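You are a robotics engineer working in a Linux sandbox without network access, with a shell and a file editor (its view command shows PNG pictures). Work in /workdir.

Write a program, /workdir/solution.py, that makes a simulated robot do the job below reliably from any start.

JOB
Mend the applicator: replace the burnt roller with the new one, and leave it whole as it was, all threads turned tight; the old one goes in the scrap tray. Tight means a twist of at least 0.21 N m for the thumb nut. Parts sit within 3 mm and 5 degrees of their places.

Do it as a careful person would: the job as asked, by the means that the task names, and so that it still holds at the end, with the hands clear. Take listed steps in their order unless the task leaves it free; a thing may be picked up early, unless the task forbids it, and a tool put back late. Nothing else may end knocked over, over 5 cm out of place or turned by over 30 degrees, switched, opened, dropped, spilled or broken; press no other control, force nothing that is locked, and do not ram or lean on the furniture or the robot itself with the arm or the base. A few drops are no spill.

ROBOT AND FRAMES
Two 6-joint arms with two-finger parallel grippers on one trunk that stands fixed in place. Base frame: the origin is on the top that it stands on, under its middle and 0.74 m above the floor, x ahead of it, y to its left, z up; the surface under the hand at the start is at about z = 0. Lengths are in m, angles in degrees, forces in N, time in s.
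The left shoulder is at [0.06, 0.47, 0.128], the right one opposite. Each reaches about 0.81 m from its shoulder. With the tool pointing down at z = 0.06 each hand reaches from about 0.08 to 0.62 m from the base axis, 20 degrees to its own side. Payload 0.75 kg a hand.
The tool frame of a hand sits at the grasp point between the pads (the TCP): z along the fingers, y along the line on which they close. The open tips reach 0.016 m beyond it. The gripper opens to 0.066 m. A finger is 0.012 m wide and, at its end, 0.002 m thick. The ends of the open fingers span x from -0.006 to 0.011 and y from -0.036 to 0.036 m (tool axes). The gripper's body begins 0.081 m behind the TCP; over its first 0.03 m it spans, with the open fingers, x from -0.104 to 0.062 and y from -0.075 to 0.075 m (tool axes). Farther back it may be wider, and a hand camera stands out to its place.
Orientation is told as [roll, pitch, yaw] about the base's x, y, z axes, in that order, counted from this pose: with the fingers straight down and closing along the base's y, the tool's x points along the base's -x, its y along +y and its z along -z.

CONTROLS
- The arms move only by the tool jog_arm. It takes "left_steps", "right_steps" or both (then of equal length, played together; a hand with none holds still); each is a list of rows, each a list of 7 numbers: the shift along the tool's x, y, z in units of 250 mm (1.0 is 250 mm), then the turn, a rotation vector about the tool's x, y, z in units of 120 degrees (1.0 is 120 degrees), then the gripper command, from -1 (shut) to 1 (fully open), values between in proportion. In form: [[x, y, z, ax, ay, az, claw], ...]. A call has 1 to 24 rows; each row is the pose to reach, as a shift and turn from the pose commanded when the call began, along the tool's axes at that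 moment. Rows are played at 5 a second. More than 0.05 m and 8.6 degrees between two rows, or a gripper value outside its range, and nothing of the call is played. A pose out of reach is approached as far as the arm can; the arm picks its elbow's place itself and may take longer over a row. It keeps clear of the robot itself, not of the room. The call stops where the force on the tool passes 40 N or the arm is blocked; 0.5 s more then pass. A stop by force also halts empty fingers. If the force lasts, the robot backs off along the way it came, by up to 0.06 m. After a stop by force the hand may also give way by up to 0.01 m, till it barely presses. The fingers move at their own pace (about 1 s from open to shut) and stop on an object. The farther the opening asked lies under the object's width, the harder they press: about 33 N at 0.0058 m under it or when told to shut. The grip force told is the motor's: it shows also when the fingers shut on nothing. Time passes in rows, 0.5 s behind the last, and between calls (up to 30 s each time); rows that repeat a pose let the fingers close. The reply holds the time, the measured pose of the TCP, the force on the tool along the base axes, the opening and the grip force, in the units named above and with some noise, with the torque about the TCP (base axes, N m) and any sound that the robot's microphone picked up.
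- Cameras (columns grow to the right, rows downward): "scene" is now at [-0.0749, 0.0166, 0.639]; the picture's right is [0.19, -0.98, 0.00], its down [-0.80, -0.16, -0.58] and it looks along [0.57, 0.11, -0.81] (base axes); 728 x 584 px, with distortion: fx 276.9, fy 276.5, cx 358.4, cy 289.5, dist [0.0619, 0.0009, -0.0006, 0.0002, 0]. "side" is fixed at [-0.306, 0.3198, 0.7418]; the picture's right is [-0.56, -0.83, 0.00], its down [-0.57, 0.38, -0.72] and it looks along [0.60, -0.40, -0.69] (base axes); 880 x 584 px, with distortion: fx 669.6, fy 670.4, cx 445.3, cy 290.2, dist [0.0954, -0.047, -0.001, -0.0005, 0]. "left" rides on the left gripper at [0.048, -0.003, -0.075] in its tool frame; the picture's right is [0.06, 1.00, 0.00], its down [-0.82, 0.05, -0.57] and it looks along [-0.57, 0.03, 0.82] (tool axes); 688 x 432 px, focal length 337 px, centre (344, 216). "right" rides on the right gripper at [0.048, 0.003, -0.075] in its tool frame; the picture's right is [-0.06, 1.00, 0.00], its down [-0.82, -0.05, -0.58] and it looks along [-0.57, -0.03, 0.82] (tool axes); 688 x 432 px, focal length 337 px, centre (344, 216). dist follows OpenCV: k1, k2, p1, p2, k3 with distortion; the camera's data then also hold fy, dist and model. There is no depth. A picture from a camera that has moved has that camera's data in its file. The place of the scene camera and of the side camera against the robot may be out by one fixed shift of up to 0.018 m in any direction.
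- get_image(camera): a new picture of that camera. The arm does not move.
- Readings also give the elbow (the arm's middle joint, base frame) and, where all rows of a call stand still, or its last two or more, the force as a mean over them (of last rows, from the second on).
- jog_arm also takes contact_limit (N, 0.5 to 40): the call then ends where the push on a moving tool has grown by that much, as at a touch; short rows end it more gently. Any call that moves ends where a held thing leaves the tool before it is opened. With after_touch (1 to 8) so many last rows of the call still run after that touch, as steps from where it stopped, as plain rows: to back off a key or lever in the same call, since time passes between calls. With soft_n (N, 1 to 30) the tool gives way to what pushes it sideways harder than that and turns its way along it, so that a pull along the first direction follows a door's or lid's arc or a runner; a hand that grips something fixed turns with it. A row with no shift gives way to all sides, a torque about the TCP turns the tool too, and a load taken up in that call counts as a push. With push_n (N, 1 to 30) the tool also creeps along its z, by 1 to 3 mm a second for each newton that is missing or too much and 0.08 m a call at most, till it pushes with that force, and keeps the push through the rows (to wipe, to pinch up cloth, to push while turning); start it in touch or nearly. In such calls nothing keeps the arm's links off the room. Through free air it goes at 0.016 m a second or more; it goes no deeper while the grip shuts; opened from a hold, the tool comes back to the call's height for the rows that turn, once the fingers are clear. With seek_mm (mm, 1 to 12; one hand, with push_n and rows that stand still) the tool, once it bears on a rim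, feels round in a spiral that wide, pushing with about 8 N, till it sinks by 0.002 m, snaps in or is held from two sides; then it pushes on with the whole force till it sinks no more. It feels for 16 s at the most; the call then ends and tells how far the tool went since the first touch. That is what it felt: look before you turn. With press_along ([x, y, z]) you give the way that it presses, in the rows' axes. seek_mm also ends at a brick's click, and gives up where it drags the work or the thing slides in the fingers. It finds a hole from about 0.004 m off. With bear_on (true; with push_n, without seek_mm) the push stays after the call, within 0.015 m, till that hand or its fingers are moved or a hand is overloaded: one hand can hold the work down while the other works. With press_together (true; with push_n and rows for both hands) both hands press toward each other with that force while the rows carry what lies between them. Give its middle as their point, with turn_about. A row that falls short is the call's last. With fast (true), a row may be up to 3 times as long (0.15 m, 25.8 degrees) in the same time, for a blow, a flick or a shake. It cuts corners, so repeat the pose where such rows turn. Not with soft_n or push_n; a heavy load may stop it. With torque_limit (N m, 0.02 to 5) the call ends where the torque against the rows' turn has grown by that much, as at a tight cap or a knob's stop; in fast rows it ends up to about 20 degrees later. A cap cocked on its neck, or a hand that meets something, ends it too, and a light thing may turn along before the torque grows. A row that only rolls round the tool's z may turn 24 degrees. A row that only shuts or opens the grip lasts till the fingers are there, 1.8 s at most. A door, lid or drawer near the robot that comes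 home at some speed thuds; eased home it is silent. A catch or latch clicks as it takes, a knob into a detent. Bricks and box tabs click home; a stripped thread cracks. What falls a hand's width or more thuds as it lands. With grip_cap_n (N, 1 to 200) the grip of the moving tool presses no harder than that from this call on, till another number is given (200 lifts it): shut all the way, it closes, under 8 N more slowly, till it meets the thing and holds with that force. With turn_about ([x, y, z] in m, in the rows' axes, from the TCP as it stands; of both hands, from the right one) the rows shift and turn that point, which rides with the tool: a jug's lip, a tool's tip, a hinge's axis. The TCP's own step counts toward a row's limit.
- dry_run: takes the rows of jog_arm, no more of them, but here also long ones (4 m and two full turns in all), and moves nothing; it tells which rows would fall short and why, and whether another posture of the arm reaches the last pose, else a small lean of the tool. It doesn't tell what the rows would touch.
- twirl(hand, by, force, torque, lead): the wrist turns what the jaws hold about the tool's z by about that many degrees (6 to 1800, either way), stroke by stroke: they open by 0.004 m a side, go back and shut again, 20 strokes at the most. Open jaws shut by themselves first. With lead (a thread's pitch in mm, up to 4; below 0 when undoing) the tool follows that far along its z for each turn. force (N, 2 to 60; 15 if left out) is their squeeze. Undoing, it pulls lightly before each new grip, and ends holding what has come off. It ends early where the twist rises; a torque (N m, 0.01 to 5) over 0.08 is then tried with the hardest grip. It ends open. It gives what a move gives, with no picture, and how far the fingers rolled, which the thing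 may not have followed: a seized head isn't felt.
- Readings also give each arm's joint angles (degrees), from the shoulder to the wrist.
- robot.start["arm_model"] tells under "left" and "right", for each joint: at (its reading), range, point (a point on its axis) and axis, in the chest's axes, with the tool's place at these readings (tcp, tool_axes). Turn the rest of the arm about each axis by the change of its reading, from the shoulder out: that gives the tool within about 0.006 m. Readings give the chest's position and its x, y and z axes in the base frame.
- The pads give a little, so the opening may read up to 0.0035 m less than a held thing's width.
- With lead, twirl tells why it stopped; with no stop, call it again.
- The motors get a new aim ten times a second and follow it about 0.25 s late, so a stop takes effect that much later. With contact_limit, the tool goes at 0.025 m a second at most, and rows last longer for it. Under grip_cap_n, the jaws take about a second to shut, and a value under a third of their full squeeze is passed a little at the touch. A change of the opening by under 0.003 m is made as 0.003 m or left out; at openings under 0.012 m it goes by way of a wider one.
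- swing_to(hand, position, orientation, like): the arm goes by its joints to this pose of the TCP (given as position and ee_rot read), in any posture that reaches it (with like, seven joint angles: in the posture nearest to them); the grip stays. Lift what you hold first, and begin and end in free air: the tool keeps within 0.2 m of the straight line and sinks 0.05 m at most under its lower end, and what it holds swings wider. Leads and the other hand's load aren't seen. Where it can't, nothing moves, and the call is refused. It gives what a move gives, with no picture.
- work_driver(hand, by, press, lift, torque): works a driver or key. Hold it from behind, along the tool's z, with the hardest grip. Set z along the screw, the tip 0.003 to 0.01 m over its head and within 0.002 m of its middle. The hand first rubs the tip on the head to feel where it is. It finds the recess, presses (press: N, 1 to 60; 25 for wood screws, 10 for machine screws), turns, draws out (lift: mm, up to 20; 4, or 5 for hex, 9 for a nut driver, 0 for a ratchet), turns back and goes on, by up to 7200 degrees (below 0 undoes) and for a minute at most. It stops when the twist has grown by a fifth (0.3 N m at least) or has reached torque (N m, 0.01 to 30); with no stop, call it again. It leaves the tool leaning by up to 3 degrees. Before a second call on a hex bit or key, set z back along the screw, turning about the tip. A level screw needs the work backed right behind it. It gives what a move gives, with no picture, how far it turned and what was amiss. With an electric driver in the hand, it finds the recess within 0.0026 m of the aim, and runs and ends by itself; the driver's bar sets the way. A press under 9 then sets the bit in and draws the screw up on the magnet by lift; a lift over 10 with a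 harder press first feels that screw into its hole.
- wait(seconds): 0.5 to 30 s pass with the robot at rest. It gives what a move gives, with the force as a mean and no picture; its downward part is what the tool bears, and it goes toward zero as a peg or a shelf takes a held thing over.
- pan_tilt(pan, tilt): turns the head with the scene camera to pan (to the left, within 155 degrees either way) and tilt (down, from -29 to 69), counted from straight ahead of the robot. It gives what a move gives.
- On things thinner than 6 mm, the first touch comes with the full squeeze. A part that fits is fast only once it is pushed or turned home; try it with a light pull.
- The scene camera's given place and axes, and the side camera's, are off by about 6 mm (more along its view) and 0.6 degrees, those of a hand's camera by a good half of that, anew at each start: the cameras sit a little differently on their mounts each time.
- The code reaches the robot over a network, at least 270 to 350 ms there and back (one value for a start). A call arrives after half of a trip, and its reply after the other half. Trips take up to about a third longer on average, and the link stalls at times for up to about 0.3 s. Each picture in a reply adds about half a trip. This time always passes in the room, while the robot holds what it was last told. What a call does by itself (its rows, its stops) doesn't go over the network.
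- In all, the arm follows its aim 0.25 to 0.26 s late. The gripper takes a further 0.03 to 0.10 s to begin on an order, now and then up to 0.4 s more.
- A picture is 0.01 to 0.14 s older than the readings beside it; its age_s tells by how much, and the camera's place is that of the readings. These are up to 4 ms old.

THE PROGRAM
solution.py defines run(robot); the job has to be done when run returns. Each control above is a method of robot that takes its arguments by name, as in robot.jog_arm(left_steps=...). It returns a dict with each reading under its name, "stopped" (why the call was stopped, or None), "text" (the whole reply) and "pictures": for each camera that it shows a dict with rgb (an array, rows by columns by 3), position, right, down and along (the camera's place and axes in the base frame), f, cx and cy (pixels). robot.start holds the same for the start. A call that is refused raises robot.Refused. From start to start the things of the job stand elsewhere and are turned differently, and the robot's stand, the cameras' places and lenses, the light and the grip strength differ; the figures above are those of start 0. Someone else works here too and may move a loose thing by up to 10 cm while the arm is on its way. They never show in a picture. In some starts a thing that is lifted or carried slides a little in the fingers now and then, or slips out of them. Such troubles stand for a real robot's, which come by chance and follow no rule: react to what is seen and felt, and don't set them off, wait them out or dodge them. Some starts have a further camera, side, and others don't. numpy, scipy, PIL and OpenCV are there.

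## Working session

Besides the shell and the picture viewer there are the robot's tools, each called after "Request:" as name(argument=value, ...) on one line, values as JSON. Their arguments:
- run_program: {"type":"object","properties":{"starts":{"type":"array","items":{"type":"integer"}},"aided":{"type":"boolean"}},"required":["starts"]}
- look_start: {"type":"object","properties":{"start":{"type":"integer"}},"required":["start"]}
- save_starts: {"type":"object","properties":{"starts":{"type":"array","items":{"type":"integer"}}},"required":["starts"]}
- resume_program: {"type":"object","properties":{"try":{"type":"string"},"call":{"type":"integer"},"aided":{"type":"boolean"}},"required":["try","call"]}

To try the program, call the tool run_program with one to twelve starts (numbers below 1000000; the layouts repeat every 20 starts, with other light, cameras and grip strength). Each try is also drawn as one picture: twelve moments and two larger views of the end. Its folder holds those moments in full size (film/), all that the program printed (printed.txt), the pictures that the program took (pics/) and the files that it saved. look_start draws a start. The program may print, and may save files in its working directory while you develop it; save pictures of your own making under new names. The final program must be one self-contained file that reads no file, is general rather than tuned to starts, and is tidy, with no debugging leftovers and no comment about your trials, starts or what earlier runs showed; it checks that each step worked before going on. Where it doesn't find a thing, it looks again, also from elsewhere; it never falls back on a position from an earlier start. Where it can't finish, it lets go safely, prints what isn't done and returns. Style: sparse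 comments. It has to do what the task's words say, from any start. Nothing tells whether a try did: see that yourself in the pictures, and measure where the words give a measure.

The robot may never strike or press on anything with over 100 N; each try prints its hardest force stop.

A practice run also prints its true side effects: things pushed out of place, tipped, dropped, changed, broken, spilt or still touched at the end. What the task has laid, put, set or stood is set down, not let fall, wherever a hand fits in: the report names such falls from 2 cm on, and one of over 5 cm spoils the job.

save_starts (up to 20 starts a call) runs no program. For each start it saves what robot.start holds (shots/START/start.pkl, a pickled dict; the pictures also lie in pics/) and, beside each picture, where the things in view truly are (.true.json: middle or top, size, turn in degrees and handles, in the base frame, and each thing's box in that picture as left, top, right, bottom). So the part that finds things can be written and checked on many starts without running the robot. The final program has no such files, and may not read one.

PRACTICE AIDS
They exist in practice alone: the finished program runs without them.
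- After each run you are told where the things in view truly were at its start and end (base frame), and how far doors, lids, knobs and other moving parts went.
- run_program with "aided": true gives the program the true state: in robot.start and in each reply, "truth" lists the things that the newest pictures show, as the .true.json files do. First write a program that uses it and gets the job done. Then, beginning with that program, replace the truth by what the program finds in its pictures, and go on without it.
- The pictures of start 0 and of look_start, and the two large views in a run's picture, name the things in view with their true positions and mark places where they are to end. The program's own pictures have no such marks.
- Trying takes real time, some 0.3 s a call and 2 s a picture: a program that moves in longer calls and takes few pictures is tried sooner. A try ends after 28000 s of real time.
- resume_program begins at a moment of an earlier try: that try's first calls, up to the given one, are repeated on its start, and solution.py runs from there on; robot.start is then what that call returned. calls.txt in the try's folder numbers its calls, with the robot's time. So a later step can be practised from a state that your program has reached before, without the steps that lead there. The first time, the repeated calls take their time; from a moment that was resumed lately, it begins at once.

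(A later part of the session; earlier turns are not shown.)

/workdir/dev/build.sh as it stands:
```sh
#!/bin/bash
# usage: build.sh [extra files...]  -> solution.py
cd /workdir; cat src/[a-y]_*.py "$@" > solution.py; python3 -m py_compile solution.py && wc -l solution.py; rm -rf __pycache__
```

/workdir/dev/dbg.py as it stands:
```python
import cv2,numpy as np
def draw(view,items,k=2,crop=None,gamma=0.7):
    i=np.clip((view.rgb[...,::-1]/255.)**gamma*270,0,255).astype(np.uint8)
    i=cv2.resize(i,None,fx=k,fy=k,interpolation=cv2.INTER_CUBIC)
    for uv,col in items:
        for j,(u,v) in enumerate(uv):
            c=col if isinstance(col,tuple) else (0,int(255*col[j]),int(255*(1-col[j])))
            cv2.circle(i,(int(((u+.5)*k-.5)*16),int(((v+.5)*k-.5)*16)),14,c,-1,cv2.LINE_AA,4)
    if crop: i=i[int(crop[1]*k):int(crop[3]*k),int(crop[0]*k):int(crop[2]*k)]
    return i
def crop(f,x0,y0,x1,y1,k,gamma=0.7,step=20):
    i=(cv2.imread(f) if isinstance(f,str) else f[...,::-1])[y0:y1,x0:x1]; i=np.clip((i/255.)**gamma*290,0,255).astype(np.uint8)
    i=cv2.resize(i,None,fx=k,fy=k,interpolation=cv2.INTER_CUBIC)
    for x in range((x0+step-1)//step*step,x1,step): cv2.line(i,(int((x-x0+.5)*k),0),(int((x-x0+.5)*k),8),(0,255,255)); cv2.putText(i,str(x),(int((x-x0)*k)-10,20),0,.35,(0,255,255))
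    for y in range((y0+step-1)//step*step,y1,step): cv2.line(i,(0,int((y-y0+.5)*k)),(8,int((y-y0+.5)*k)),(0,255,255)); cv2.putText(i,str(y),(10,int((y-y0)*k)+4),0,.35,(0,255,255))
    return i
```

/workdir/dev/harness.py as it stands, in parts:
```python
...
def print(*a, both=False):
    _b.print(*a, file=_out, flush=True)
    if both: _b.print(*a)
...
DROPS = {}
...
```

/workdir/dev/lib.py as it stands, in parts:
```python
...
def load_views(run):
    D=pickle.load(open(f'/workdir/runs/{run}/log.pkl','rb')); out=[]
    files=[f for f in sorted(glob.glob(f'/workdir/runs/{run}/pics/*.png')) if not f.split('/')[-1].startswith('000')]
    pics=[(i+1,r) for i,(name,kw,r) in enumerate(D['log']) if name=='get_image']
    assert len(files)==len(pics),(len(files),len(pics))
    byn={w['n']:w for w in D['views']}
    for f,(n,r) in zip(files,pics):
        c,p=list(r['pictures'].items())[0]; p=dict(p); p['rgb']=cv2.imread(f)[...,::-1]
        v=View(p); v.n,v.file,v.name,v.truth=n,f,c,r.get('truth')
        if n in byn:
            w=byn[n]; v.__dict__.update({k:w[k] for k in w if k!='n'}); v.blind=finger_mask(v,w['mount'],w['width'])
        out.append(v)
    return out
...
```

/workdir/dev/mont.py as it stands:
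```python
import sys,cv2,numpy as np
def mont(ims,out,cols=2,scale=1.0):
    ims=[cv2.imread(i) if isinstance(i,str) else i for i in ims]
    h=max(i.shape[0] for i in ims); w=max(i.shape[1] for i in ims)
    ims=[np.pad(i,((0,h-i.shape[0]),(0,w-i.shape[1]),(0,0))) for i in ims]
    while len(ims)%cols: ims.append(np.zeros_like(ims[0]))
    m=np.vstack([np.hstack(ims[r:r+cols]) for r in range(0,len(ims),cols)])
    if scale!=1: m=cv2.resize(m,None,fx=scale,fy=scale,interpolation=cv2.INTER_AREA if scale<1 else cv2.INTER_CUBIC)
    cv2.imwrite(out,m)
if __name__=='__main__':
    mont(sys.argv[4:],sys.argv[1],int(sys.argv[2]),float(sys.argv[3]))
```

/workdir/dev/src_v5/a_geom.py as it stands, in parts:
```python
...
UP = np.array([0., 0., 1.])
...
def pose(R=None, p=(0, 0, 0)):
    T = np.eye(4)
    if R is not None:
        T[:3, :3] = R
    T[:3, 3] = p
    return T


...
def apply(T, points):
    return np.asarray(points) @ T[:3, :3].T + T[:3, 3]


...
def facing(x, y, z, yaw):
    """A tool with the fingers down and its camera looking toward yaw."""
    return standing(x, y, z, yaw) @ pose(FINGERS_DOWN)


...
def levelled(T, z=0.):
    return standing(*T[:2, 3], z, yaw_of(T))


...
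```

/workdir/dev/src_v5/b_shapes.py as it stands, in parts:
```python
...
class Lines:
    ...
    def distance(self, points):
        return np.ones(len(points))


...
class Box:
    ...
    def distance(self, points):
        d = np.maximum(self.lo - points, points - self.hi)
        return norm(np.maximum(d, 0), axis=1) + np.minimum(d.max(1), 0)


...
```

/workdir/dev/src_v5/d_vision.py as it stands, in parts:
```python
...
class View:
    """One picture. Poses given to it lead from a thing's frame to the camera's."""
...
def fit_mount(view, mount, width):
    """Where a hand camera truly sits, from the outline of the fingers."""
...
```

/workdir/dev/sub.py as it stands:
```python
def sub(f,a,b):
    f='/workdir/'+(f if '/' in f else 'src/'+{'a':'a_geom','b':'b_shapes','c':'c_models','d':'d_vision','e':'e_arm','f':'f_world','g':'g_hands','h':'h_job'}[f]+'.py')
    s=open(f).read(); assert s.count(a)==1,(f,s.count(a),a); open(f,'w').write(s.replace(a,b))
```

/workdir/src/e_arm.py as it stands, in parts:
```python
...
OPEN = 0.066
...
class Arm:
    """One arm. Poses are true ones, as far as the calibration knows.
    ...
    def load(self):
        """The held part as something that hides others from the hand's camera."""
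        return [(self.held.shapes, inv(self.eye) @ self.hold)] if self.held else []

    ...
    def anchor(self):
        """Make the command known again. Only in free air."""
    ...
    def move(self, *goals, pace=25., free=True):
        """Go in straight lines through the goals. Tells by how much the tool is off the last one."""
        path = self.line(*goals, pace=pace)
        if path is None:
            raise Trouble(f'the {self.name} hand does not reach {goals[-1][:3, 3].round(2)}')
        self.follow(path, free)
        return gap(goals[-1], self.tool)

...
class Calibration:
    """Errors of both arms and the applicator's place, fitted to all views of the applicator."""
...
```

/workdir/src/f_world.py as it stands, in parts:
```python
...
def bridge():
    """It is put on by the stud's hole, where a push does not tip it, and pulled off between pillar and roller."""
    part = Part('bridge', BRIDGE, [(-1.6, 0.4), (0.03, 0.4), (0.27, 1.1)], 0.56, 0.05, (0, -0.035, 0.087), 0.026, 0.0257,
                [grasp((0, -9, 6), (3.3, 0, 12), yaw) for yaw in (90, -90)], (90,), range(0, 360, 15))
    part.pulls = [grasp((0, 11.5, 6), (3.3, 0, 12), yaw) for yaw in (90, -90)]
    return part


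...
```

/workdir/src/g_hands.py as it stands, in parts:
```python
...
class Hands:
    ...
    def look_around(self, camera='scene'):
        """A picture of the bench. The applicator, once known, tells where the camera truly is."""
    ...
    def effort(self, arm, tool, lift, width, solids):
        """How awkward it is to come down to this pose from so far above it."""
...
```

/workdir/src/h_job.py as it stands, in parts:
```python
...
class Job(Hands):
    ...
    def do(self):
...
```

```bash
cd /workdir && cat > dev/resume_h.py <<'E'


# ---- resume with restored state
RUN, CALL, LOST = '024_start1012', 105, 'bridge'
DROPS.clear()
def _run(robot):
    S = pickle.load(open('/workdir/shots/1012/start.pkl', 'rb'))
    now = robot.start
    robot.start = {**S, **{k: v for k, v in now.items() if k != 'pictures'}}
    robot.start['pictures'] = S['pictures']
    D = pickle.load(open(f'/workdir/runs/{RUN}/log.pkl', 'rb'))
    V = [w for w in D['views'] if w['n'] <= CALL]
    job = Job(robot); b = job.bench
    for arm in job.arms:
        a0 = Arm(type('R', (), {'start': S}), arm.name)
        arm.mount, _ = fit_mount(View(S['pictures'][arm.name]), a0.mount, a0.width)
        arm.claw = 2 * arm.width / OPEN - 1
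        arm.anchor()
    w = V[-1]
    for t in (b.machine, b.leaflet, b.tray, *b.parts):
        t.pose = w['poses'].get(t.name); t.seated = t.name in w['seated']
    job.calibration = Calibration(job.arms, levelled(b.machine.pose))
    b.bridge.pose, b.bridge.last_seen = None, np.array([0.152, -0.117, 0.1])
    b.overview = job.look_around()
    job.do()
E
dev/build.sh dev/harness.py dev/resume_h.py
```

```text
1841 solution.py
```

Request:
resume_program(try="024_start1012", call=105, aided=true)

```text
start 1012: the program ran to its end; ended at 1460 s after 338 calls; force stops 0; side effects: none; picture: runs/027_start1012/film.png
truly, at the start (base frame, m): new roller middle [0.124, -0.061, 0.026], turned 85.0 degrees; bearing bridge middle [0.28, -0.075, 0.093], turned -90.0 degrees; thumb nut middle [0.28, -0.086, 0.109], turned -90.0 degrees; burnt roller middle [0.28, -0.04, 0.06], turned -90.0 degrees; scrap tray top [0.285, 0.223, 0.004], turned -98.0 degrees; applicator leaflet middle [0.545, 0.016, 0.133], turned -97.0 degrees; scrap tray middle [0.285, 0.223, 0.015], turned -98.0 degrees
truly, at the end (base frame, m): new roller middle [0.112, -0.054, 0.026], turned 83.0 degrees; bearing bridge middle [0.131, -0.071, 0.013], turned -119.0 degrees; thumb nut middle [0.206, -0.242, 0.01], turned 122.0 degrees; burnt roller middle [0.28, -0.04, 0.06], turned -90.0 degrees; scrap tray top [0.285, 0.223, 0.004], turned -98.0 degrees; scrap tray middle [0.285, 0.223, 0.015], turned -98.0 degrees
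drops {('burnt roller', True): 92, ('bridge', True): 157}
!! #135 Trouble in search: the bridge was not found
!! #200 Trouble in search: the bridge was not found
!! #268 Trouble in search: the bridge was not found
!! #336 Trouble in search: the bridge was not found
calls 338 pictures 101 cpu 619 time 1459.5 MB 347 sys 2
```

```bash
cd /workdir && ls runs | tail -4; grep -n "^==\|^!!\|find\|DROP\|news" runs/027_start1012/detail.txt | sed -n 1,24p | cut -c1-230; ls runs/027_start1012/pics | head -12
```

```text
025_start1012
025_start1013
025_start40002
027_start1012
1:== #3 t=235 search bridge
3:  #5 news []
4:== #5 t=238 look_for bridge
12:  #14 find bridge q 0.71 n 144 x [ 0.2  0.1 -0.7 -0.1 -0.2  0. ] [173.6 -104.5 11.1 | yaw 151.8 lean 89.5] [ 179. -107.   11.] true [0.185, -0.109] z [0.0, 0.026] yaw -115.0 tilt 90
13:== #14 t=258 look_for bridge
15:  #17 find bridge q 0.73 n 121 x [ 1.8  4.2 -2.1  0.   0.   0. ] [172.8 -104.7 8.4 | yaw -60.6 lean 90.1] [ 178. -107.    8.] true [0.185, -0.109] z [0.0, 0.026] yaw -115.0 tilt 90
16:== #17 t=267 tip_over bridge
22:== #23 t=289 search bridge
24:  #25 news []
25:== #25 t=293 look_for bridge
27:  #28 find bridge q 0.68 n 144 x [-0.   0.3 -1.4  0.3  0.5 -0.1] [168.2 -99.3 8.9 | yaw -25.4 lean 88.8] [163. -97.   9.] true [0.17, -0.099] z [0.0, 0.026] yaw -116.0 tilt 90
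28:== #28 t=298 look_for bridge
30:  #31 find bridge q 0.73 n 121 x [ 0.   0.  -0.2  0.1 -0.  -0. ] [157.6 -94.8 11.8 | yaw -111.9 lean 90.0] [163. -97.  12.] true [0.17, -0.099] z [0.0, 0.026] yaw -116.0 tilt 90
31:== #31 t=309 tip_over bridge
37:== #37 t=331 search bridge
39:  #39 news []
40:== #39 t=335 look_for bridge
42:  #42 find bridge: none
43:  #42 find bridge q 0.73 n 73 x [-0.3  0.1 -0.  -0.  -0.  -0.2] [144.1 -86.6 12.7 | yaw -177.8 lean 90.0] [150. -89.  13.] true [0.157, -0.089] z [0.0, 0.026] yaw -117.0 tilt 90
44:== #42 t=340 look_for bridge
46:  #45 find bridge q 0.68 n 54 x [-1.6  2.  -1.1  0.  -0.  -4.8] [136.8 -102.8 11.7 | yaw 14.5 lean 90.0] [ 142. -105.   12.] true [0.157, -0.089] z [0.0, 0.026] yaw -117.0 tilt 90
47:== #45 t=362 look_for bridge
49:  #48 find bridge q 0.81 n 198 x [ 0.   0.1 -0.4  0.2  0.2 -0. ] [144.1 -84.7 10.7 | yaw -40.3 lean 90.8] [150. -87.  11.] true [0.157, -0.089] z [0.0, 0.026] yaw -117.0 tilt 90
50:== #48 t=372 tip_over bridge
135_scene.json
135_scene.png
137_scene.json
137_scene.png
139_right.json
139_right.png
141_right.json
141_right.png
144_right.json
144_right.png
147_right.json
147_right.png
```

```bash
cd /workdir && sed -n 16,22p runs/027_start1012/detail.txt | cut -c1-200; grep -n "^==\|^!!\|find" runs/027_start1012/detail.txt | sed -n 25,50p | cut -c1-200; python3 - <<'E'
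import cv2,numpy as np,glob
f=sorted(glob.glob('/workdir/runs/027_start1012/v0*.jpg'))
print([x[-8:] for x in f])
ims=[cv2.resize(cv2.imread(f'/workdir/runs/027_start1012/v{n:03d}.jpg'),(688,432)) for n in (14,17,31,48)]
cv2.imwrite('/tmp/a.png',np.vstack([np.hstack(ims[:2]),np.hstack(ims[2:])]))
E
```

```text
== #17 t=267 tip_over bridge
   #18 right to [198.5 -115.7 80.4 | yaw -113.3 lean 0.0] miss [-1.3 -0.3  1.  -0.2 -0.2  0.3] F [-4.9, -11.1, -1.0] w 65.6
   #19 right grip w 0.0 F 0.1 at [197.3 -116.2 81.1 | yaw -113.0 lean 0.4]
   #20 right to [198.5 -115.7 45.4 | yaw -113.3 lean 0.0] miss [ 0.1 -0.3  0.1 -0.1 -0.1  0.2] F [0.5, 3.6, 5.6] w 0.0
   #21 right to [169.1 -103.1 30.4 | yaw -113.3 lean 0.0] miss [ 3.5  0.8  0.7  0.2 -0.1 -0.1] F [-1.7, -13.1, 2.6] w 0.0
   #22 right to [172.6 -102.3 81.1 | yaw -113.4 lean 0.3] miss [-0.3  1.6 -1.3  0.1  0.1  0.1] F [-1.6, -1.6, -9.0] w 0.0
== #23 t=289 search bridge
62:== #59 t=405 look_for bridge
64:  #62 find bridge q 0.73 n 214 x [-0.   0.   0.1  0.2  0.3  0. ] [129.6 -75.3 12.3 | yaw -37.0 lean 90.9] [135. -78.  12.] true [0.143, -0.079] z [0.0, 0.026] yaw -118.0 tilt 90
65:== #62 t=414 tip_over bridge
71:== #68 t=438 search bridge
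74:== #70 t=442 look_for bridge
76:  #73 find bridge: none
77:  #73 find bridge: none
79:  #75 find bridge: none
80:  #78 find bridge: none
81:  #81 find bridge: none
82:== #81 t=508 look_for bridge
84:  #84 find bridge: none
85:== #84 t=522 look_for bridge
87:  #87 find bridge: none
88:== #87 t=532 look_for bridge
90:  #90 find bridge: none
91:== #90 t=541 look_for bridge
93:  #93 find bridge: none
94:== #93 t=554 look_for bridge
96:  #96 find bridge: none
97:== #96 t=568 look_for bridge
99:  #99 find bridge: none
100:== #99 t=576 look_for bridge
109:  #109 find bridge: none
110:== #109 t=603 look_for bridge
113:  #113 find bridge: none
['v007.jpg', 'v009.jpg', 'v011.jpg', 'v014.jpg', 'v017.jpg', 'v028.jpg', 'v031.jpg', 'v042.jpg', 'v045.jpg', 'v048.jpg', 'v059.jpg', 'v062.jpg']
```

View /tmp/a.png

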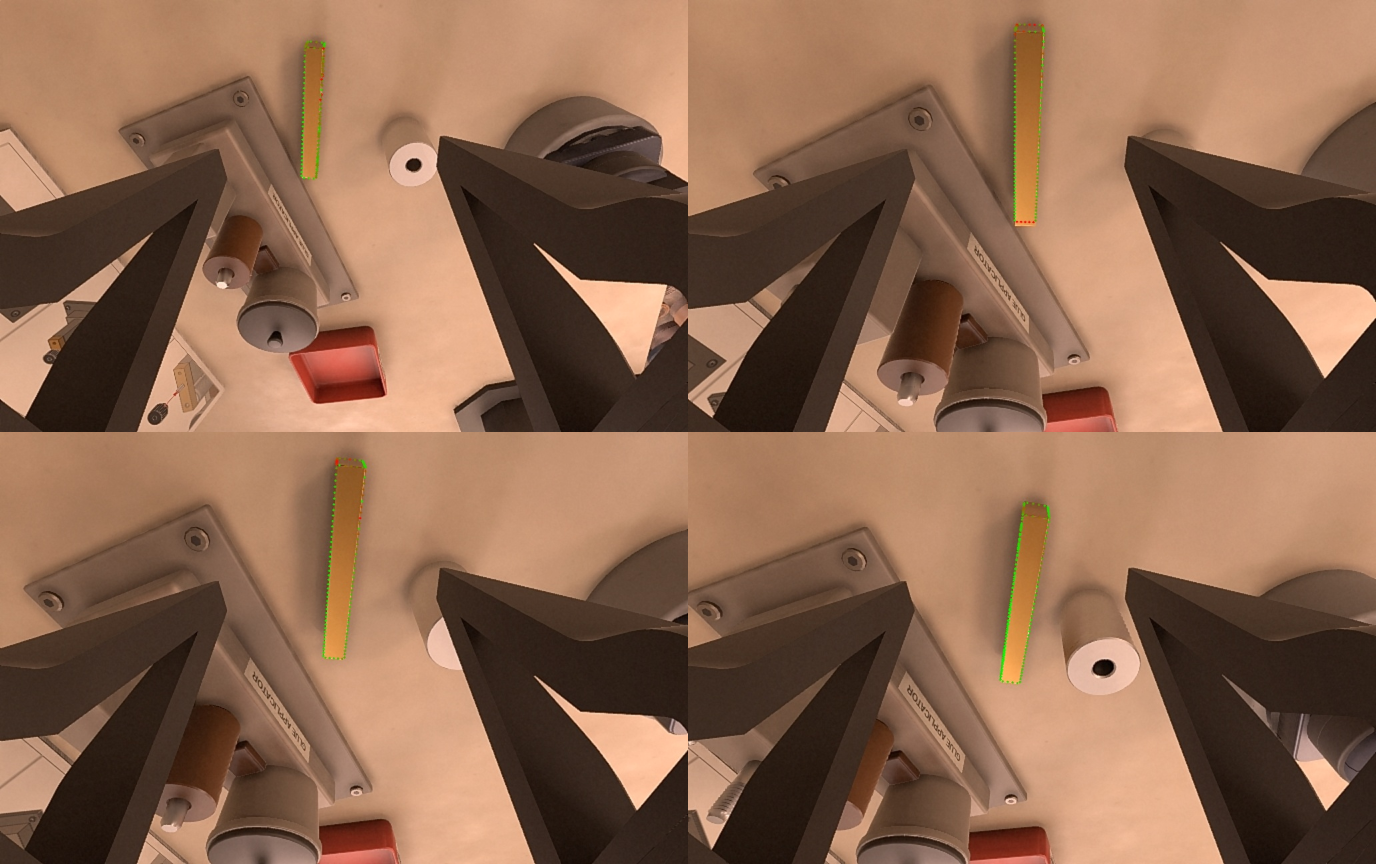

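```bash
cd /workdir/dev && python3 - <<'E'
from sub import sub
sub('h','''        """Push a part that stands on its long edge onto its face."""''','''        """Push a part that stands on its long edge onto its face. The fingers rise with its top, or it would only slide."""''')
sub('h',"""            start = facing(*apply(part.pose, part.middle) + 0.022 * (UP - way), np.degrees(np.arctan2(way[1], way[0])) + yaw)
            blocked = distance(solids, apply(part.pose, part.points) + 0.022 * way).min() < 0
            ways.append((self.effort(arm, start, 0.05, 0., solids) + 5 * blocked, arm, start, way))
""","""            beside = apply(part.pose, part.middle) - 0.022 * way
            start = facing(*beside[:2], 0.021, np.degrees(np.arctan2(way[1], way[0])) + yaw)
            room = distance(solids, apply(part.pose, part.points) + 0.022 * way).min()
            ways.append((self.effort(arm, start, 0.05, 0., solids) + np.exp(1 - room / 0.01), arm, start, way))
""")
sub('h',"""        arm.move(start, pose(None, 0.032 * way) @ start, pace=3, free=False)
""","""        arm.move(*[pose(None, ahead * way + up * UP) @ start for ahead, up in ((0, 0), (0.006, 0), (0.02, 0.009), (0.036, 0.014))],
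                 pace=3, free=False)
""")
E
cd ..; dev/build.sh dev/harness.py dev/resume_h.py
```

```text
1843 solution.py
```

Request:
resume_program(try="024_start1012", call=105, aided=true)

```text
start 1012: the program ran to its end; ended at 690 s after 232 calls; force stops 0; side effects: none; picture: runs/028_start1012/film.png
truly, at the start (base frame, m): new roller middle [0.124, -0.061, 0.026], turned 85.0 degrees; bearing bridge middle [0.28, -0.075, 0.093], turned -90.0 degrees; thumb nut middle [0.28, -0.086, 0.109], turned -90.0 degrees; burnt roller middle [0.28, -0.04, 0.06], turned -90.0 degrees; scrap tray top [0.285, 0.223, 0.004], turned -98.0 degrees; applicator leaflet middle [0.545, 0.016, 0.133], turned -97.0 degrees; scrap tray middle [0.285, 0.223, 0.015], turned -98.0 degrees
truly, at the end (base frame, m): new roller middle [0.28, -0.04, 0.06], turned 74.0 degrees; bearing bridge middle [0.28, -0.075, 0.093], turned -90.0 degrees; thumb nut middle [0.28, -0.086, 0.109], turned 158.0 degrees; burnt roller middle [0.289, 0.22, 0.03], turned -53.0 degrees; scrap tray top [0.285, 0.222, 0.004], turned -98.0 degrees; scrap tray middle [0.285, 0.222, 0.015], turned -98.0 degrees
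drops {('burnt roller', True): 92, ('bridge', True): 157}
calls 232 pictures 40 cpu 41 time 689.2 MB 382 sys 1
```

```bash
cd /workdir && grep -n "^==\|^!!\|find\|DROP\|news\|on_pins" runs/028_start1012/detail.txt | cut -c1-230 | head -50
```

```text
1:== #3 t=235 search bridge
3:  #5 news []
4:== #5 t=239 look_for bridge
12:  #14 find bridge q 0.70 n 144 x [-0.1 -3.5 -0.9 -0.1 -0.2 -3.9] [184.0 -107.4 11.9 | yaw -20.8 lean 90.3] [ 179. -105.   12.] true [0.185, -0.109] z [0.0, 0.026] yaw -115.0 tilt 90
13:== #14 t=258 look_for bridge
15:  #17 find bridge q 0.78 n 117 x [ 0.1  0.2 -0.7  0.  -0.   0. ] [184.9 -104.5 7.8 | yaw 154.7 lean 90.1] [ 179. -102.    8.] true [0.185, -0.109] z [0.0, 0.026] yaw -115.0 tilt 90
16:== #17 t=267 tip_over bridge
22:== #23 t=291 search bridge
24:  #25 news []
25:== #25 t=295 look_for bridge
27:  #28 find bridge q 0.80 n 141 x [-1.9 -2.2 -1.2  0.  -0.   5.9] [165.3 -99.3 -1.2 | yaw -24.1 lean 0.0] [165. -99.   5.] true [0.172, -0.103] z [0.0, 0.012] yaw -116.0 tilt 180
28:== #28 t=300 look_for bridge
30:  #31 find bridge q 0.80 n 153 x [-2.5  1.9 -0.4  0.1 -0.   5.9] [165.5 -99.2 -0.4 | yaw -24.1 lean 0.1] [165. -99.   6.] true [0.172, -0.103] z [0.0, 0.012] yaw -116.0 tilt 180
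31:== #31 t=311 scrap 
32:== #31 t=311 fetch burnt roller
35:== #33 t=320 take left burnt roller
53:== #50 t=356 set_down left
65:== #59 t=369 let_go left
68:== #62 t=372 mount new roller
69:== #62 t=372 fetch new roller
72:== #64 t=376 take right new roller
115:== #106 t=437 let_go right
118:  #109 on_pins new roller q 0.57 n 185 x [ 0.3  0.1  1.   0.   0.1 -0. ] [276.8 -37.0 34.4 | yaw 0.5 lean 0.1] [-0.34 -0.07 -0.11] true [0.28, -0.04] z [0.034, 0.086] yaw 74.0 tilt 0
119:== #109 t=440 mount bridge
120:== #109 t=440 fetch bridge
123:== #111 t=446 take right bridge
152:== #139 t=487 let_go right
155:  #142 on_pins bridge q 0.82 n 143 x [ 0.2  0.1 -0.  -0.1  0.  -0. ] [277.7 -72.3 86.5 | yaw 0.6 lean 0.1] [-0.42  0.22  0.66] true [0.28, -0.075] z [0.087, 0.099] yaw -90.0 tilt 180
156:== #142 t=491 mount thumb nut
157:== #142 t=491 fetch thumb nut
160:== #144 t=496 take right thumb nut
184:== #167 t=532 let_go right
187:  #170 on_pins thumb nut q 0.73 n 93 x [-0.3 -0.1  7.9  0.  -0.  -0. ] [278.5 -83.2 106.3 | yaw 0.8 lean 0.1] [-1.64 -0.   -0.12] true [0.28, -0.086] z [0.107, 0.127] yaw 163.0 tilt 0
188:== #170 t=535 screw 
191:  #173 on_pins thumb nut q 0.75 n 100 x [ 0.2 -0.2  8.6  0.  -0.1  0. ] [278.5 -83.3 107.1 | yaw 0.7 lean 0.3] [-1.45 -0.02 -0.15] true [0.28, -0.086] z [0.107, 0.127] yaw 163.0 tilt 0
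220:  #222 on_pins thumb nut q 0.70 n 100 x [-0.1 -0.1  0.6 -0.  -0.  -0. ] [278.3 -83.6 99.5 | yaw 0.7 lean 0.1] [-1.64 -0.   -0.12] true [0.28, -0.086] z [0.099, 0.119] yaw 159.0 tilt 0
228:== #230 t=686 inspect 
230:== #232 t=689 leave 
```

```bash
cd /workdir/dev && python3 - <<'E'
from lib import *
import json
def pics(run,ns):
    D=pickle.load(open(f'/workdir/runs/{run}/log.pkl','rb'))
    files=[f for f in sorted(glob.glob(f'/workdir/runs/{run}/pics/*.png'))]
    P=[i+1 for i,(n,k,r) in enumerate(D['log']) if n=='get_image']
    files=files[-len(P):]
    return [cv2.imread(files[P.index(n)]) for n in ns]
a=pics('028_start1012',[31,116,142]); b=pics('025_start1012',[229,236,263])
def c(i): return cv2.resize(i[0:300,194:494],None,fx=1.6,fy=1.6,interpolation=cv2.INTER_CUBIC)
cv2.imwrite('/tmp/a.png',np.vstack([np.hstack([c(i) for i in a]),np.hstack([c(i) for i in b])]))
E
```

```text
(no output)
```

View /tmp/a.png

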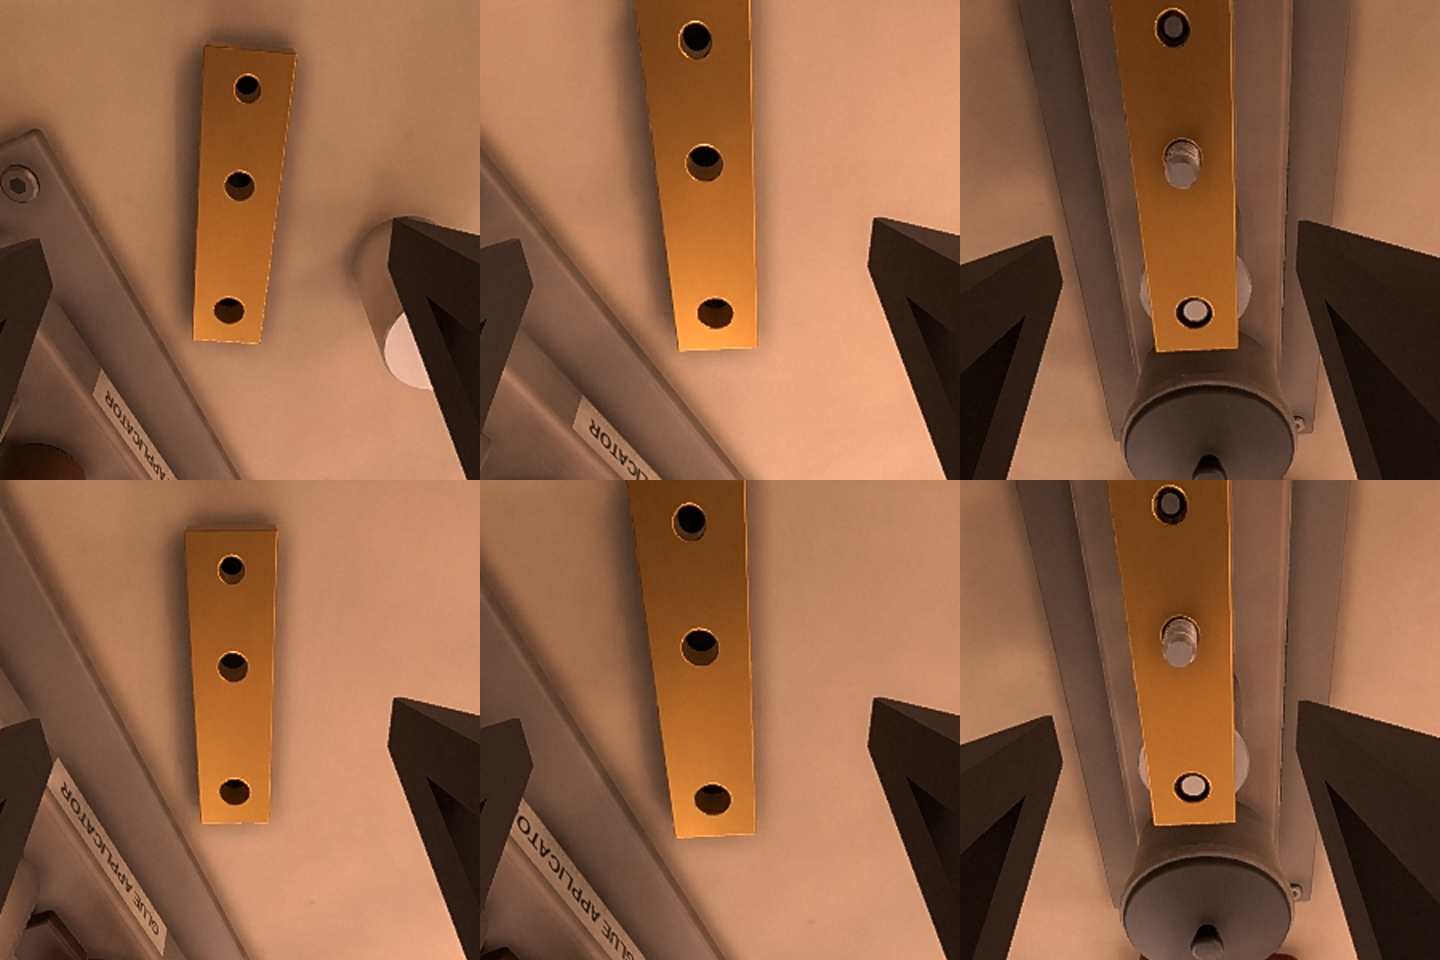

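```bash
cd /workdir && dev/build.sh dev/harness.py
```

```text
1818 solution.py
```

Request:
run_program(starts=[100000,100001,100002,100003,100004,100005,100006,100007], aided=true)

```text
start 100000: the program ran to its end; ended at 636 s after 328 calls; force stops 0; side effects: none; picture: runs/029_start100000/film.png
truly, at the start (base frame, m): new roller middle [0.334, -0.236, 0.026], turned 151.0 degrees; bearing bridge middle [0.28, -0.075, 0.093], turned -90.0 degrees; thumb nut middle [0.28, -0.086, 0.109], turned -90.0 degrees; burnt roller middle [0.28, -0.04, 0.06], turned -90.0 degrees; scrap tray top [0.153, 0.215, 0.004], turned -104.0 degrees; applicator leaflet middle [0.5, 0.078, 0.133], turned -79.0 degrees; scrap tray middle [0.153, 0.215, 0.015], turned -104.0 degrees
truly, at the end (base frame, m): new roller middle [0.28, -0.04, 0.06], turned -148.0 degrees; bearing bridge middle [0.28, -0.075, 0.093], turned -90.0 degrees; thumb nut middle [0.28, -0.086, 0.109], turned 156.0 degrees; burnt roller middle [0.154, 0.213, 0.03], turned -74.0 degrees; scrap tray top [0.153, 0.214, 0.004], turned -104.0 degrees; scrap tray middle [0.153, 0.214, 0.015], turned -104.0 degrees; applicator leaflet middle [0.5, 0.078, 0.133], turned -79.0 degrees

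calls 328 pictures 44 cpu 33 time 634.9 MB 376 sys 1

start 100001: the program ran to its end; ended at 659 s after 324 calls; force stops 0; side effects: none; picture: runs/029_start100001/film.png
truly, at the start (base frame, m): new roller middle [0.19, -0.222, 0.026], turned 37.0 degrees; bearing bridge middle [0.28, -0.075, 0.093], turned -90.0 degrees; thumb nut middle [0.28, -0.086, 0.109], turned -90.0 degrees; burnt roller middle [0.28, -0.04, 0.06], turned -90.0 degrees; scrap tray top [0.198, 0.196, 0.004], turned -82.0 degrees; applicator leaflet middle [0.455, -0.173, 0.133], turned -93.0 degrees; scrap tray middle [0.198, 0.196, 0.015], turned -82.0 degrees
truly, at the end (base frame, m): new roller middle [0.28, -0.04, 0.06], turned 51.0 degrees; bearing bridge middle [0.28, -0.075, 0.093], turned -90.0 degrees; thumb nut middle [0.28, -0.086, 0.109], turned 5.0 degrees; burnt roller middle [0.201, 0.193, 0.03], turned -51.0 degrees; scrap tray top [0.198, 0.196, 0.004], turned -82.0 degrees; scrap tray middle [0.198, 0.196, 0.015], turned -82.0 degrees; applicator leaflet middle [0.455, -0.173, 0.133], turned -93.0 degrees

calls 324 pictures 44 cpu 34 time 658.4 MB 376 sys 1

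start 100002: the program ran to its end; ended at 1214 s after 537 calls; force stops 0; side effects: none; picture: runs/029_start100002/film.png
truly, at the start (base frame, m): new roller middle [0.325, -0.265, 0.026], turned 16.0 degrees; bearing bridge middle [0.28, -0.025, 0.093], turned -90.0 degrees; thumb nut middle [0.28, -0.036, 0.109], turned -90.0 degrees; burnt roller middle [0.28, 0.01, 0.06], turned -90.0 degrees; scrap tray top [0.159, 0.186, 0.004], turned -124.0 degrees; applicator leaflet middle [0.567, 0.093, 0.133], turned -91.0 degrees; scrap tray middle [0.159, 0.186, 0.015], turned -124.0 degrees
truly, at the end (base frame, m): new roller middle [0.28, 0.01, 0.06], turned 60.0 degrees; bearing bridge middle [0.28, -0.025, 0.093], turned -90.0 degrees; thumb nut middle [0.28, -0.036, 0.109], turned 133.0 degrees; burnt roller middle [0.161, 0.184, 0.03], turned -20.0 degrees; scrap tray top [0.159, 0.186, 0.004], turned -124.0 degrees; scrap tray middle [0.159, 0.186, 0.015], turned -124.0 degrees
!! #125 Trouble in follow: the burnt roller slipped from the fingers
!! #160 Trouble in park: no hand can move the new roller
!! #175 Trouble in spot: the new roller is not where it was
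!! #197 Trouble in take: the fingers missed the new roller
!! #217 Trouble in take: the fingers missed the new roller
!! #238 Trouble in spot: the new roller is not where it was
!! #260 Trouble in take: the fingers missed the new roller
!! #311 Trouble in take: the fingers missed the new roller
!! #325 Trouble in spot: the new roller is not where it was
calls 537 pictures 103 cpu 190 time 1213.4 MB 461 sys 2

start 100003: the program ran to its end; ended at 768 s after 347 calls; force stops 0; side effects: none; picture: runs/029_start100003/film.png
truly, at the start (base frame, m): new roller middle [0.298, -0.224, 0.026], turned -58.0 degrees; bearing bridge middle [0.18, -0.075, 0.093], turned -90.0 degrees; thumb nut middle [0.18, -0.086, 0.109], turned -90.0 degrees; burnt roller middle [0.18, -0.04, 0.06], turned -90.0 degrees; scrap tray top [0.228, 0.222, 0.004], turned -122.0 degrees; applicator leaflet middle [0.472, -0.036, 0.133], turned -92.0 degrees; scrap tray middle [0.228, 0.222, 0.015], turned -122.0 degrees
truly, at the end (base frame, m): new roller middle [0.18, -0.04, 0.06], turned -15.0 degrees; bearing bridge middle [0.185, -0.358, 0.006], turned -152.0 degrees; thumb nut middle [0.105, -0.238, 0.01], turned 15.0 degrees; burnt roller middle [0.23, 0.221, 0.03], turned -63.0 degrees; scrap tray top [0.228, 0.222, 0.004], turned -122.0 degrees; scrap tray middle [0.228, 0.222, 0.015], turned -122.0 degrees; applicator leaflet middle [0.472, -0.036, 0.133], turned -92.0 degrees
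!! #198 Trouble in spot: the bridge is not where it was
!! #209 Trouble in park: no hand can move the bridge
!! #218 Trouble in park: no hand can move the bridge
!! #227 Trouble in park: no hand can move the bridge
!! #242 Trouble in park: no hand can move the bridge
!! #251 Trouble in park: no hand can move the bridge
!! #260 Trouble in park: no hand can move the bridge
!! #275 Trouble in park: no hand can move the bridge
!! #284 Trouble in park: no hand can move the bridge
!! #293 Trouble in park: no hand can move the bridge
!! #302 Trouble in park: no hand can move the bridge
!! #311 Trouble in park: no hand can move the bridge
!! #320 Trouble in park: no hand can move the bridge
!! #329 Trouble in park: no hand can move the bridge
!! #338 Trouble in park: no hand can move the bridge
!! #347 Trouble in park: no hand can move the bridge
calls 347 pictures 96 cpu 209 time 767.2 MB 374 sys 1

start 100004: the program ran to its end; ended at 629 s after 316 calls; force stops 0; side effects: none; picture: runs/029_start100004/film.png
truly, at the start (base frame, m): new roller middle [0.384, -0.148, 0.026], turned 155.0 degrees; bearing bridge middle [0.28, -0.025, 0.093], turned -90.0 degrees; thumb nut middle [0.28, -0.036, 0.109], turned -90.0 degrees; burnt roller middle [0.28, 0.01, 0.06], turned -90.0 degrees; scrap tray top [0.167, 0.286, 0.004], turned -117.0 degrees; applicator leaflet middle [0.593, -0.004, 0.133], turned -97.0 degrees; scrap tray middle [0.167, 0.286, 0.015], turned -117.0 degrees
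truly, at the end (base frame, m): new roller middle [0.28, 0.01, 0.06], turned -179.0 degrees; bearing bridge middle [0.28, -0.025, 0.093], turned -90.0 degrees; thumb nut middle [0.28, -0.036, 0.109], turned 159.0 degrees; burnt roller middle [0.171, 0.284, 0.03], turned -72.0 degrees; scrap tray top [0.168, 0.285, 0.004], turned -117.0 degrees; scrap tray middle [0.168, 0.285, 0.015], turned -117.0 degrees

calls 316 pictures 44 cpu 33 time 628.0 MB 376 sys 1

start 100005: the program ran to its end; ended at 730 s after 366 calls; force stops 0; side effects: none; picture: runs/029_start100005/film.png
truly, at the start (base frame, m): new roller middle [0.223, -0.028, 0.026], turned 75.0 degrees; bearing bridge middle [0.33, 0.025, 0.093], turned -90.0 degrees; thumb nut middle [0.33, 0.014, 0.109], turned -90.0 degrees; burnt roller middle [0.33, 0.06, 0.06], turned -90.0 degrees; scrap tray top [0.327, 0.338, 0.004], turned -75.0 degrees; scrap tray middle [0.327, 0.338, 0.015], turned -75.0 degrees; applicator leaflet middle [0.623, 0.088, 0.133], turned -82.0 degrees
truly, at the end (base frame, m): new roller middle [0.33, 0.06, 0.06], turned 75.0 degrees; bearing bridge middle [0.33, 0.025, 0.093], turned -90.0 degrees; thumb nut middle [0.33, 0.014, 0.109], turned 116.0 degrees; burnt roller middle [0.331, 0.339, 0.03], turned 3.0 degrees; scrap tray top [0.327, 0.338, 0.004], turned -75.0 degrees; scrap tray middle [0.327, 0.338, 0.015], turned -75.0 degrees

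calls 366 pictures 46 cpu 40 time 730.0 MB 406 sys 1

start 100006: the program ran to its end; ended at 654 s after 320 calls; force stops 0; side effects: none; picture: runs/029_start100006/film.png
truly, at the start (base frame, m): new roller middle [0.264, -0.206, 0.026], turned -175.0 degrees; bearing bridge middle [0.28, -0.075, 0.093], turned -90.0 degrees; thumb nut middle [0.28, -0.086, 0.109], turned -90.0 degrees; burnt roller middle [0.28, -0.04, 0.06], turned -90.0 degrees; scrap tray top [0.241, 0.249, 0.004], turned -101.0 degrees; applicator leaflet middle [0.473, 0.037, 0.133], turned -91.0 degrees; scrap tray middle [0.241, 0.249, 0.015], turned -101.0 degrees
truly, at the end (base frame, m): new roller middle [0.28, -0.04, 0.06], turned -134.0 degrees; bearing bridge middle [0.28, -0.075, 0.093], turned -90.0 degrees; thumb nut middle [0.28, -0.086, 0.109], turned 9.0 degrees; burnt roller middle [0.241, 0.244, 0.03], turned -56.0 degrees; scrap tray top [0.241, 0.249, 0.004], turned -101.0 degrees; scrap tray middle [0.241, 0.249, 0.015], turned -101.0 degrees; applicator leaflet middle [0.473, 0.037, 0.133], turned -91.0 degrees

calls 320 pictures 44 cpu 34 time 653.5 MB 377 sys 1

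start 100007: the program ran to its end; ended at 787 s after 402 calls; force stops 0; side effects: none; picture: runs/029_start100007/film.png
truly, at the start (base frame, m): new roller middle [0.112, -0.057, 0.026], turned 33.0 degrees; bearing bridge middle [0.23, -0.025, 0.093], turned -90.0 degrees; thumb nut middle [0.23, -0.036, 0.109], turned -90.0 degrees; burnt roller middle [0.23, 0.01, 0.06], turned -90.0 degrees; scrap tray top [0.171, 0.282, 0.004], turned -105.0 degrees; applicator leaflet middle [0.448, -0.089, 0.133], turned -80.0 degrees; scrap tray middle [0.171, 0.282, 0.015], turned -105.0 degrees
truly, at the end (base frame, m): new roller middle [0.23, 0.01, 0.06], turned 29.0 degrees; bearing bridge middle [0.23, -0.025, 0.093], turned -90.0 degrees; thumb nut middle [0.23, -0.036, 0.109], turned 79.0 degrees; burnt roller middle [0.174, 0.279, 0.03], turned -44.0 degrees; scrap tray top [0.171, 0.282, 0.004], turned -105.0 degrees; scrap tray middle [0.171, 0.282, 0.015], turned -105.0 degrees; applicator leaflet middle [0.448, -0.089, 0.133], turned -80.0 degrees
!! #306 Trouble in spot: the thumb nut is not where it was
calls 402 pictures 53 cpu 44 time 786.1 MB 409 sys 1
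```

```bash
cd /workdir; grep "^==\|^!!\|find\|news\|spot\|plan" runs/029_start100003/detail.txt | sed -n 8,62p | cut -c1-230
```

```text
  plan thumb nut ('right', 'tilt 0', '[188.0 -88.0 126.4 | yaw -90.1 lean 0.1]', '[110.0 -240.0 20.0 | yaw -90.0 lean 0.0]')
== #70 t=173 take right thumb nut
== #80 t=193 set_down right
== #89 t=207 let_go right
  #92 spot thumb nut q 0.65 n 100 x [ 0.7 -0.1  0.9 -0.3  0.2  0. ] [110.6 -240.1 0.9 | yaw 90.0 lean 0.4] [-1.41 -0.07 -0.18] true [0.105, -0.238] z [0.0, 0.02] yaw 15.0 tilt 0
== #92 t=211 park bridge
  plan bridge ('right', 'tilt 0', '[187.6 -62.2 104.7 | yaw -90.0 lean 0.2]', '[212.8 -292.6 18.0 | yaw -150.0 lean 0.0]')
== #92 t=211 take right bridge
== #101 t=226 set_down right
== #111 t=242 let_go right
  #114 spot bridge q 0.79 n 130 x [ 1.9  0.8 -0.6 -0.4  0.6 -0.3] [201.8 -299.3 -0.6 | yaw -60.3 lean 0.7] [-0.52  0.21  0.61] true [0.196, -0.297] z [0.0, 0.012] yaw -151.0 tilt 0
== #114 t=246 scrap 
== #114 t=246 fetch burnt roller
  plan burnt roller ('left', 'tilt 10', '[188.3 -43.6 71.5 | yaw 105.0 lean 9.8]', '[239.0 217.5 41.3 | yaw 131.8 lean 10.0]')
== #116 t=250 take left burnt roller
  #133 spot scrap tray q 0.75 n 106 x [-1.   1.   0.   0.6  0.9  0.7] [230.9 221.4 -1.8 | yaw 58.0 lean 1.1] [-1.27  0.76  0.  ] true [0.228, 0.222] z [0.0, 0.03] yaw -122.0 tilt 0
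== #133 t=287 set_down left
== #141 t=299 let_go left
  #144 spot burnt roller q 0.62 n 202 x [ 0.2 -0.5  1.6 -0.2 -0.2 -0. ] [231.1 220.8 5.6 | yaw -47.0 lean 0.3] [-1.07  0.33  0.28] true [0.23, 0.221] z [0.004, 0.056] yaw -63.0 tilt 0
== #144 t=302 mount new roller
== #144 t=302 fetch new roller
  plan new roller ('right', 'tilt 0', '[302.8 -224.3 36.9 | yaw -135.4 lean 0.0]', '[184.1 -38.6 71.1 | yaw -89.6 lean 0.1]')
== #146 t=306 take right new roller
  #149 spot new roller q 0.52 n 166 x [ 0.4  0.4 -1.  -0.4  0.1 -0.1] [301.8 -225.4 -1.1 | yaw -0.5 lean 0.5] [-0.18 -0.07 -0.12] true [0.298, -0.224] z [0.0, 0.052] yaw -58.0 tilt 0
  #151 spot new roller q 0.54 n 203 x [-0.3  0.5  0.2 -0.   0.3 -0.3] [301.3 -224.9 -1.0 | yaw -0.8 lean 0.6] [-0.24 -0.07 -0.12] true [0.298, -0.224] z [0.0, 0.052] yaw -58.0 tilt 0
== #188 t=368 let_go right
== #191 t=372 mount bridge
== #191 t=372 fetch bridge
  plan bridge ('right', 'tilt 0', '[197.3 -300.2 17.5 | yaw -149.6 lean 0.7]', '[185.5 -81.3 104.4 | yaw -89.3 lean 0.3]')
== #193 t=376 take right bridge
  #196 spot bridge q 0.81 n 123 x [ 0.3  0.   0.8 -0.1  0.2 -0.1] [202.3 -297.4 0.2 | yaw -59.7 lean 0.9] [-0.51  0.21  0.62] true [0.196, -0.297] z [0.0, 0.012] yaw -151.0 tilt 0
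!! #198 Trouble in spot: the bridge is not where it was
== #198 t=383 recover 
== #199 t=386 search bridge
  #201 news [[308.0, -217.0, 20.0], [326.0, -237.0, 20.0], [224.0, 199.0, 20.0], [184.0, -356.0, 20.0]]
== #201 t=389 look_for bridge
  #204 find bridge q 0.81 n 113 x [ 0.3  0.  -0.6 -0.   0.1 -1.1] [192.4 -361.6 -0.6 | yaw -61.1 lean 0.1] [ 192. -362.    5.] true [0.185, -0.358] z [0.0, 0.012] yaw -152.0 tilt 0
== #204 t=393 look_for bridge
  #207 find bridge q 0.80 n 207 x [ 0.  -0.5  0.4 -0.3  0.2 -0.9] [191.3 -360.8 0.4 | yaw -60.9 lean 0.4] [ 191. -361.    6.] true [0.185, -0.358] z [0.0, 0.012] yaw -152.0 tilt 0
== #207 t=402 mount bridge
== #207 t=402 fetch bridge
  plan bridge None
== #209 t=410 park bridge
  plan bridge None
  plan bridge None
  plan bridge None
  plan bridge None
  plan bridge None
  plan bridge None
  plan bridge None
  plan bridge None
  plan bridge None
  plan bridge None
  plan bridge None
  plan bridge None
```

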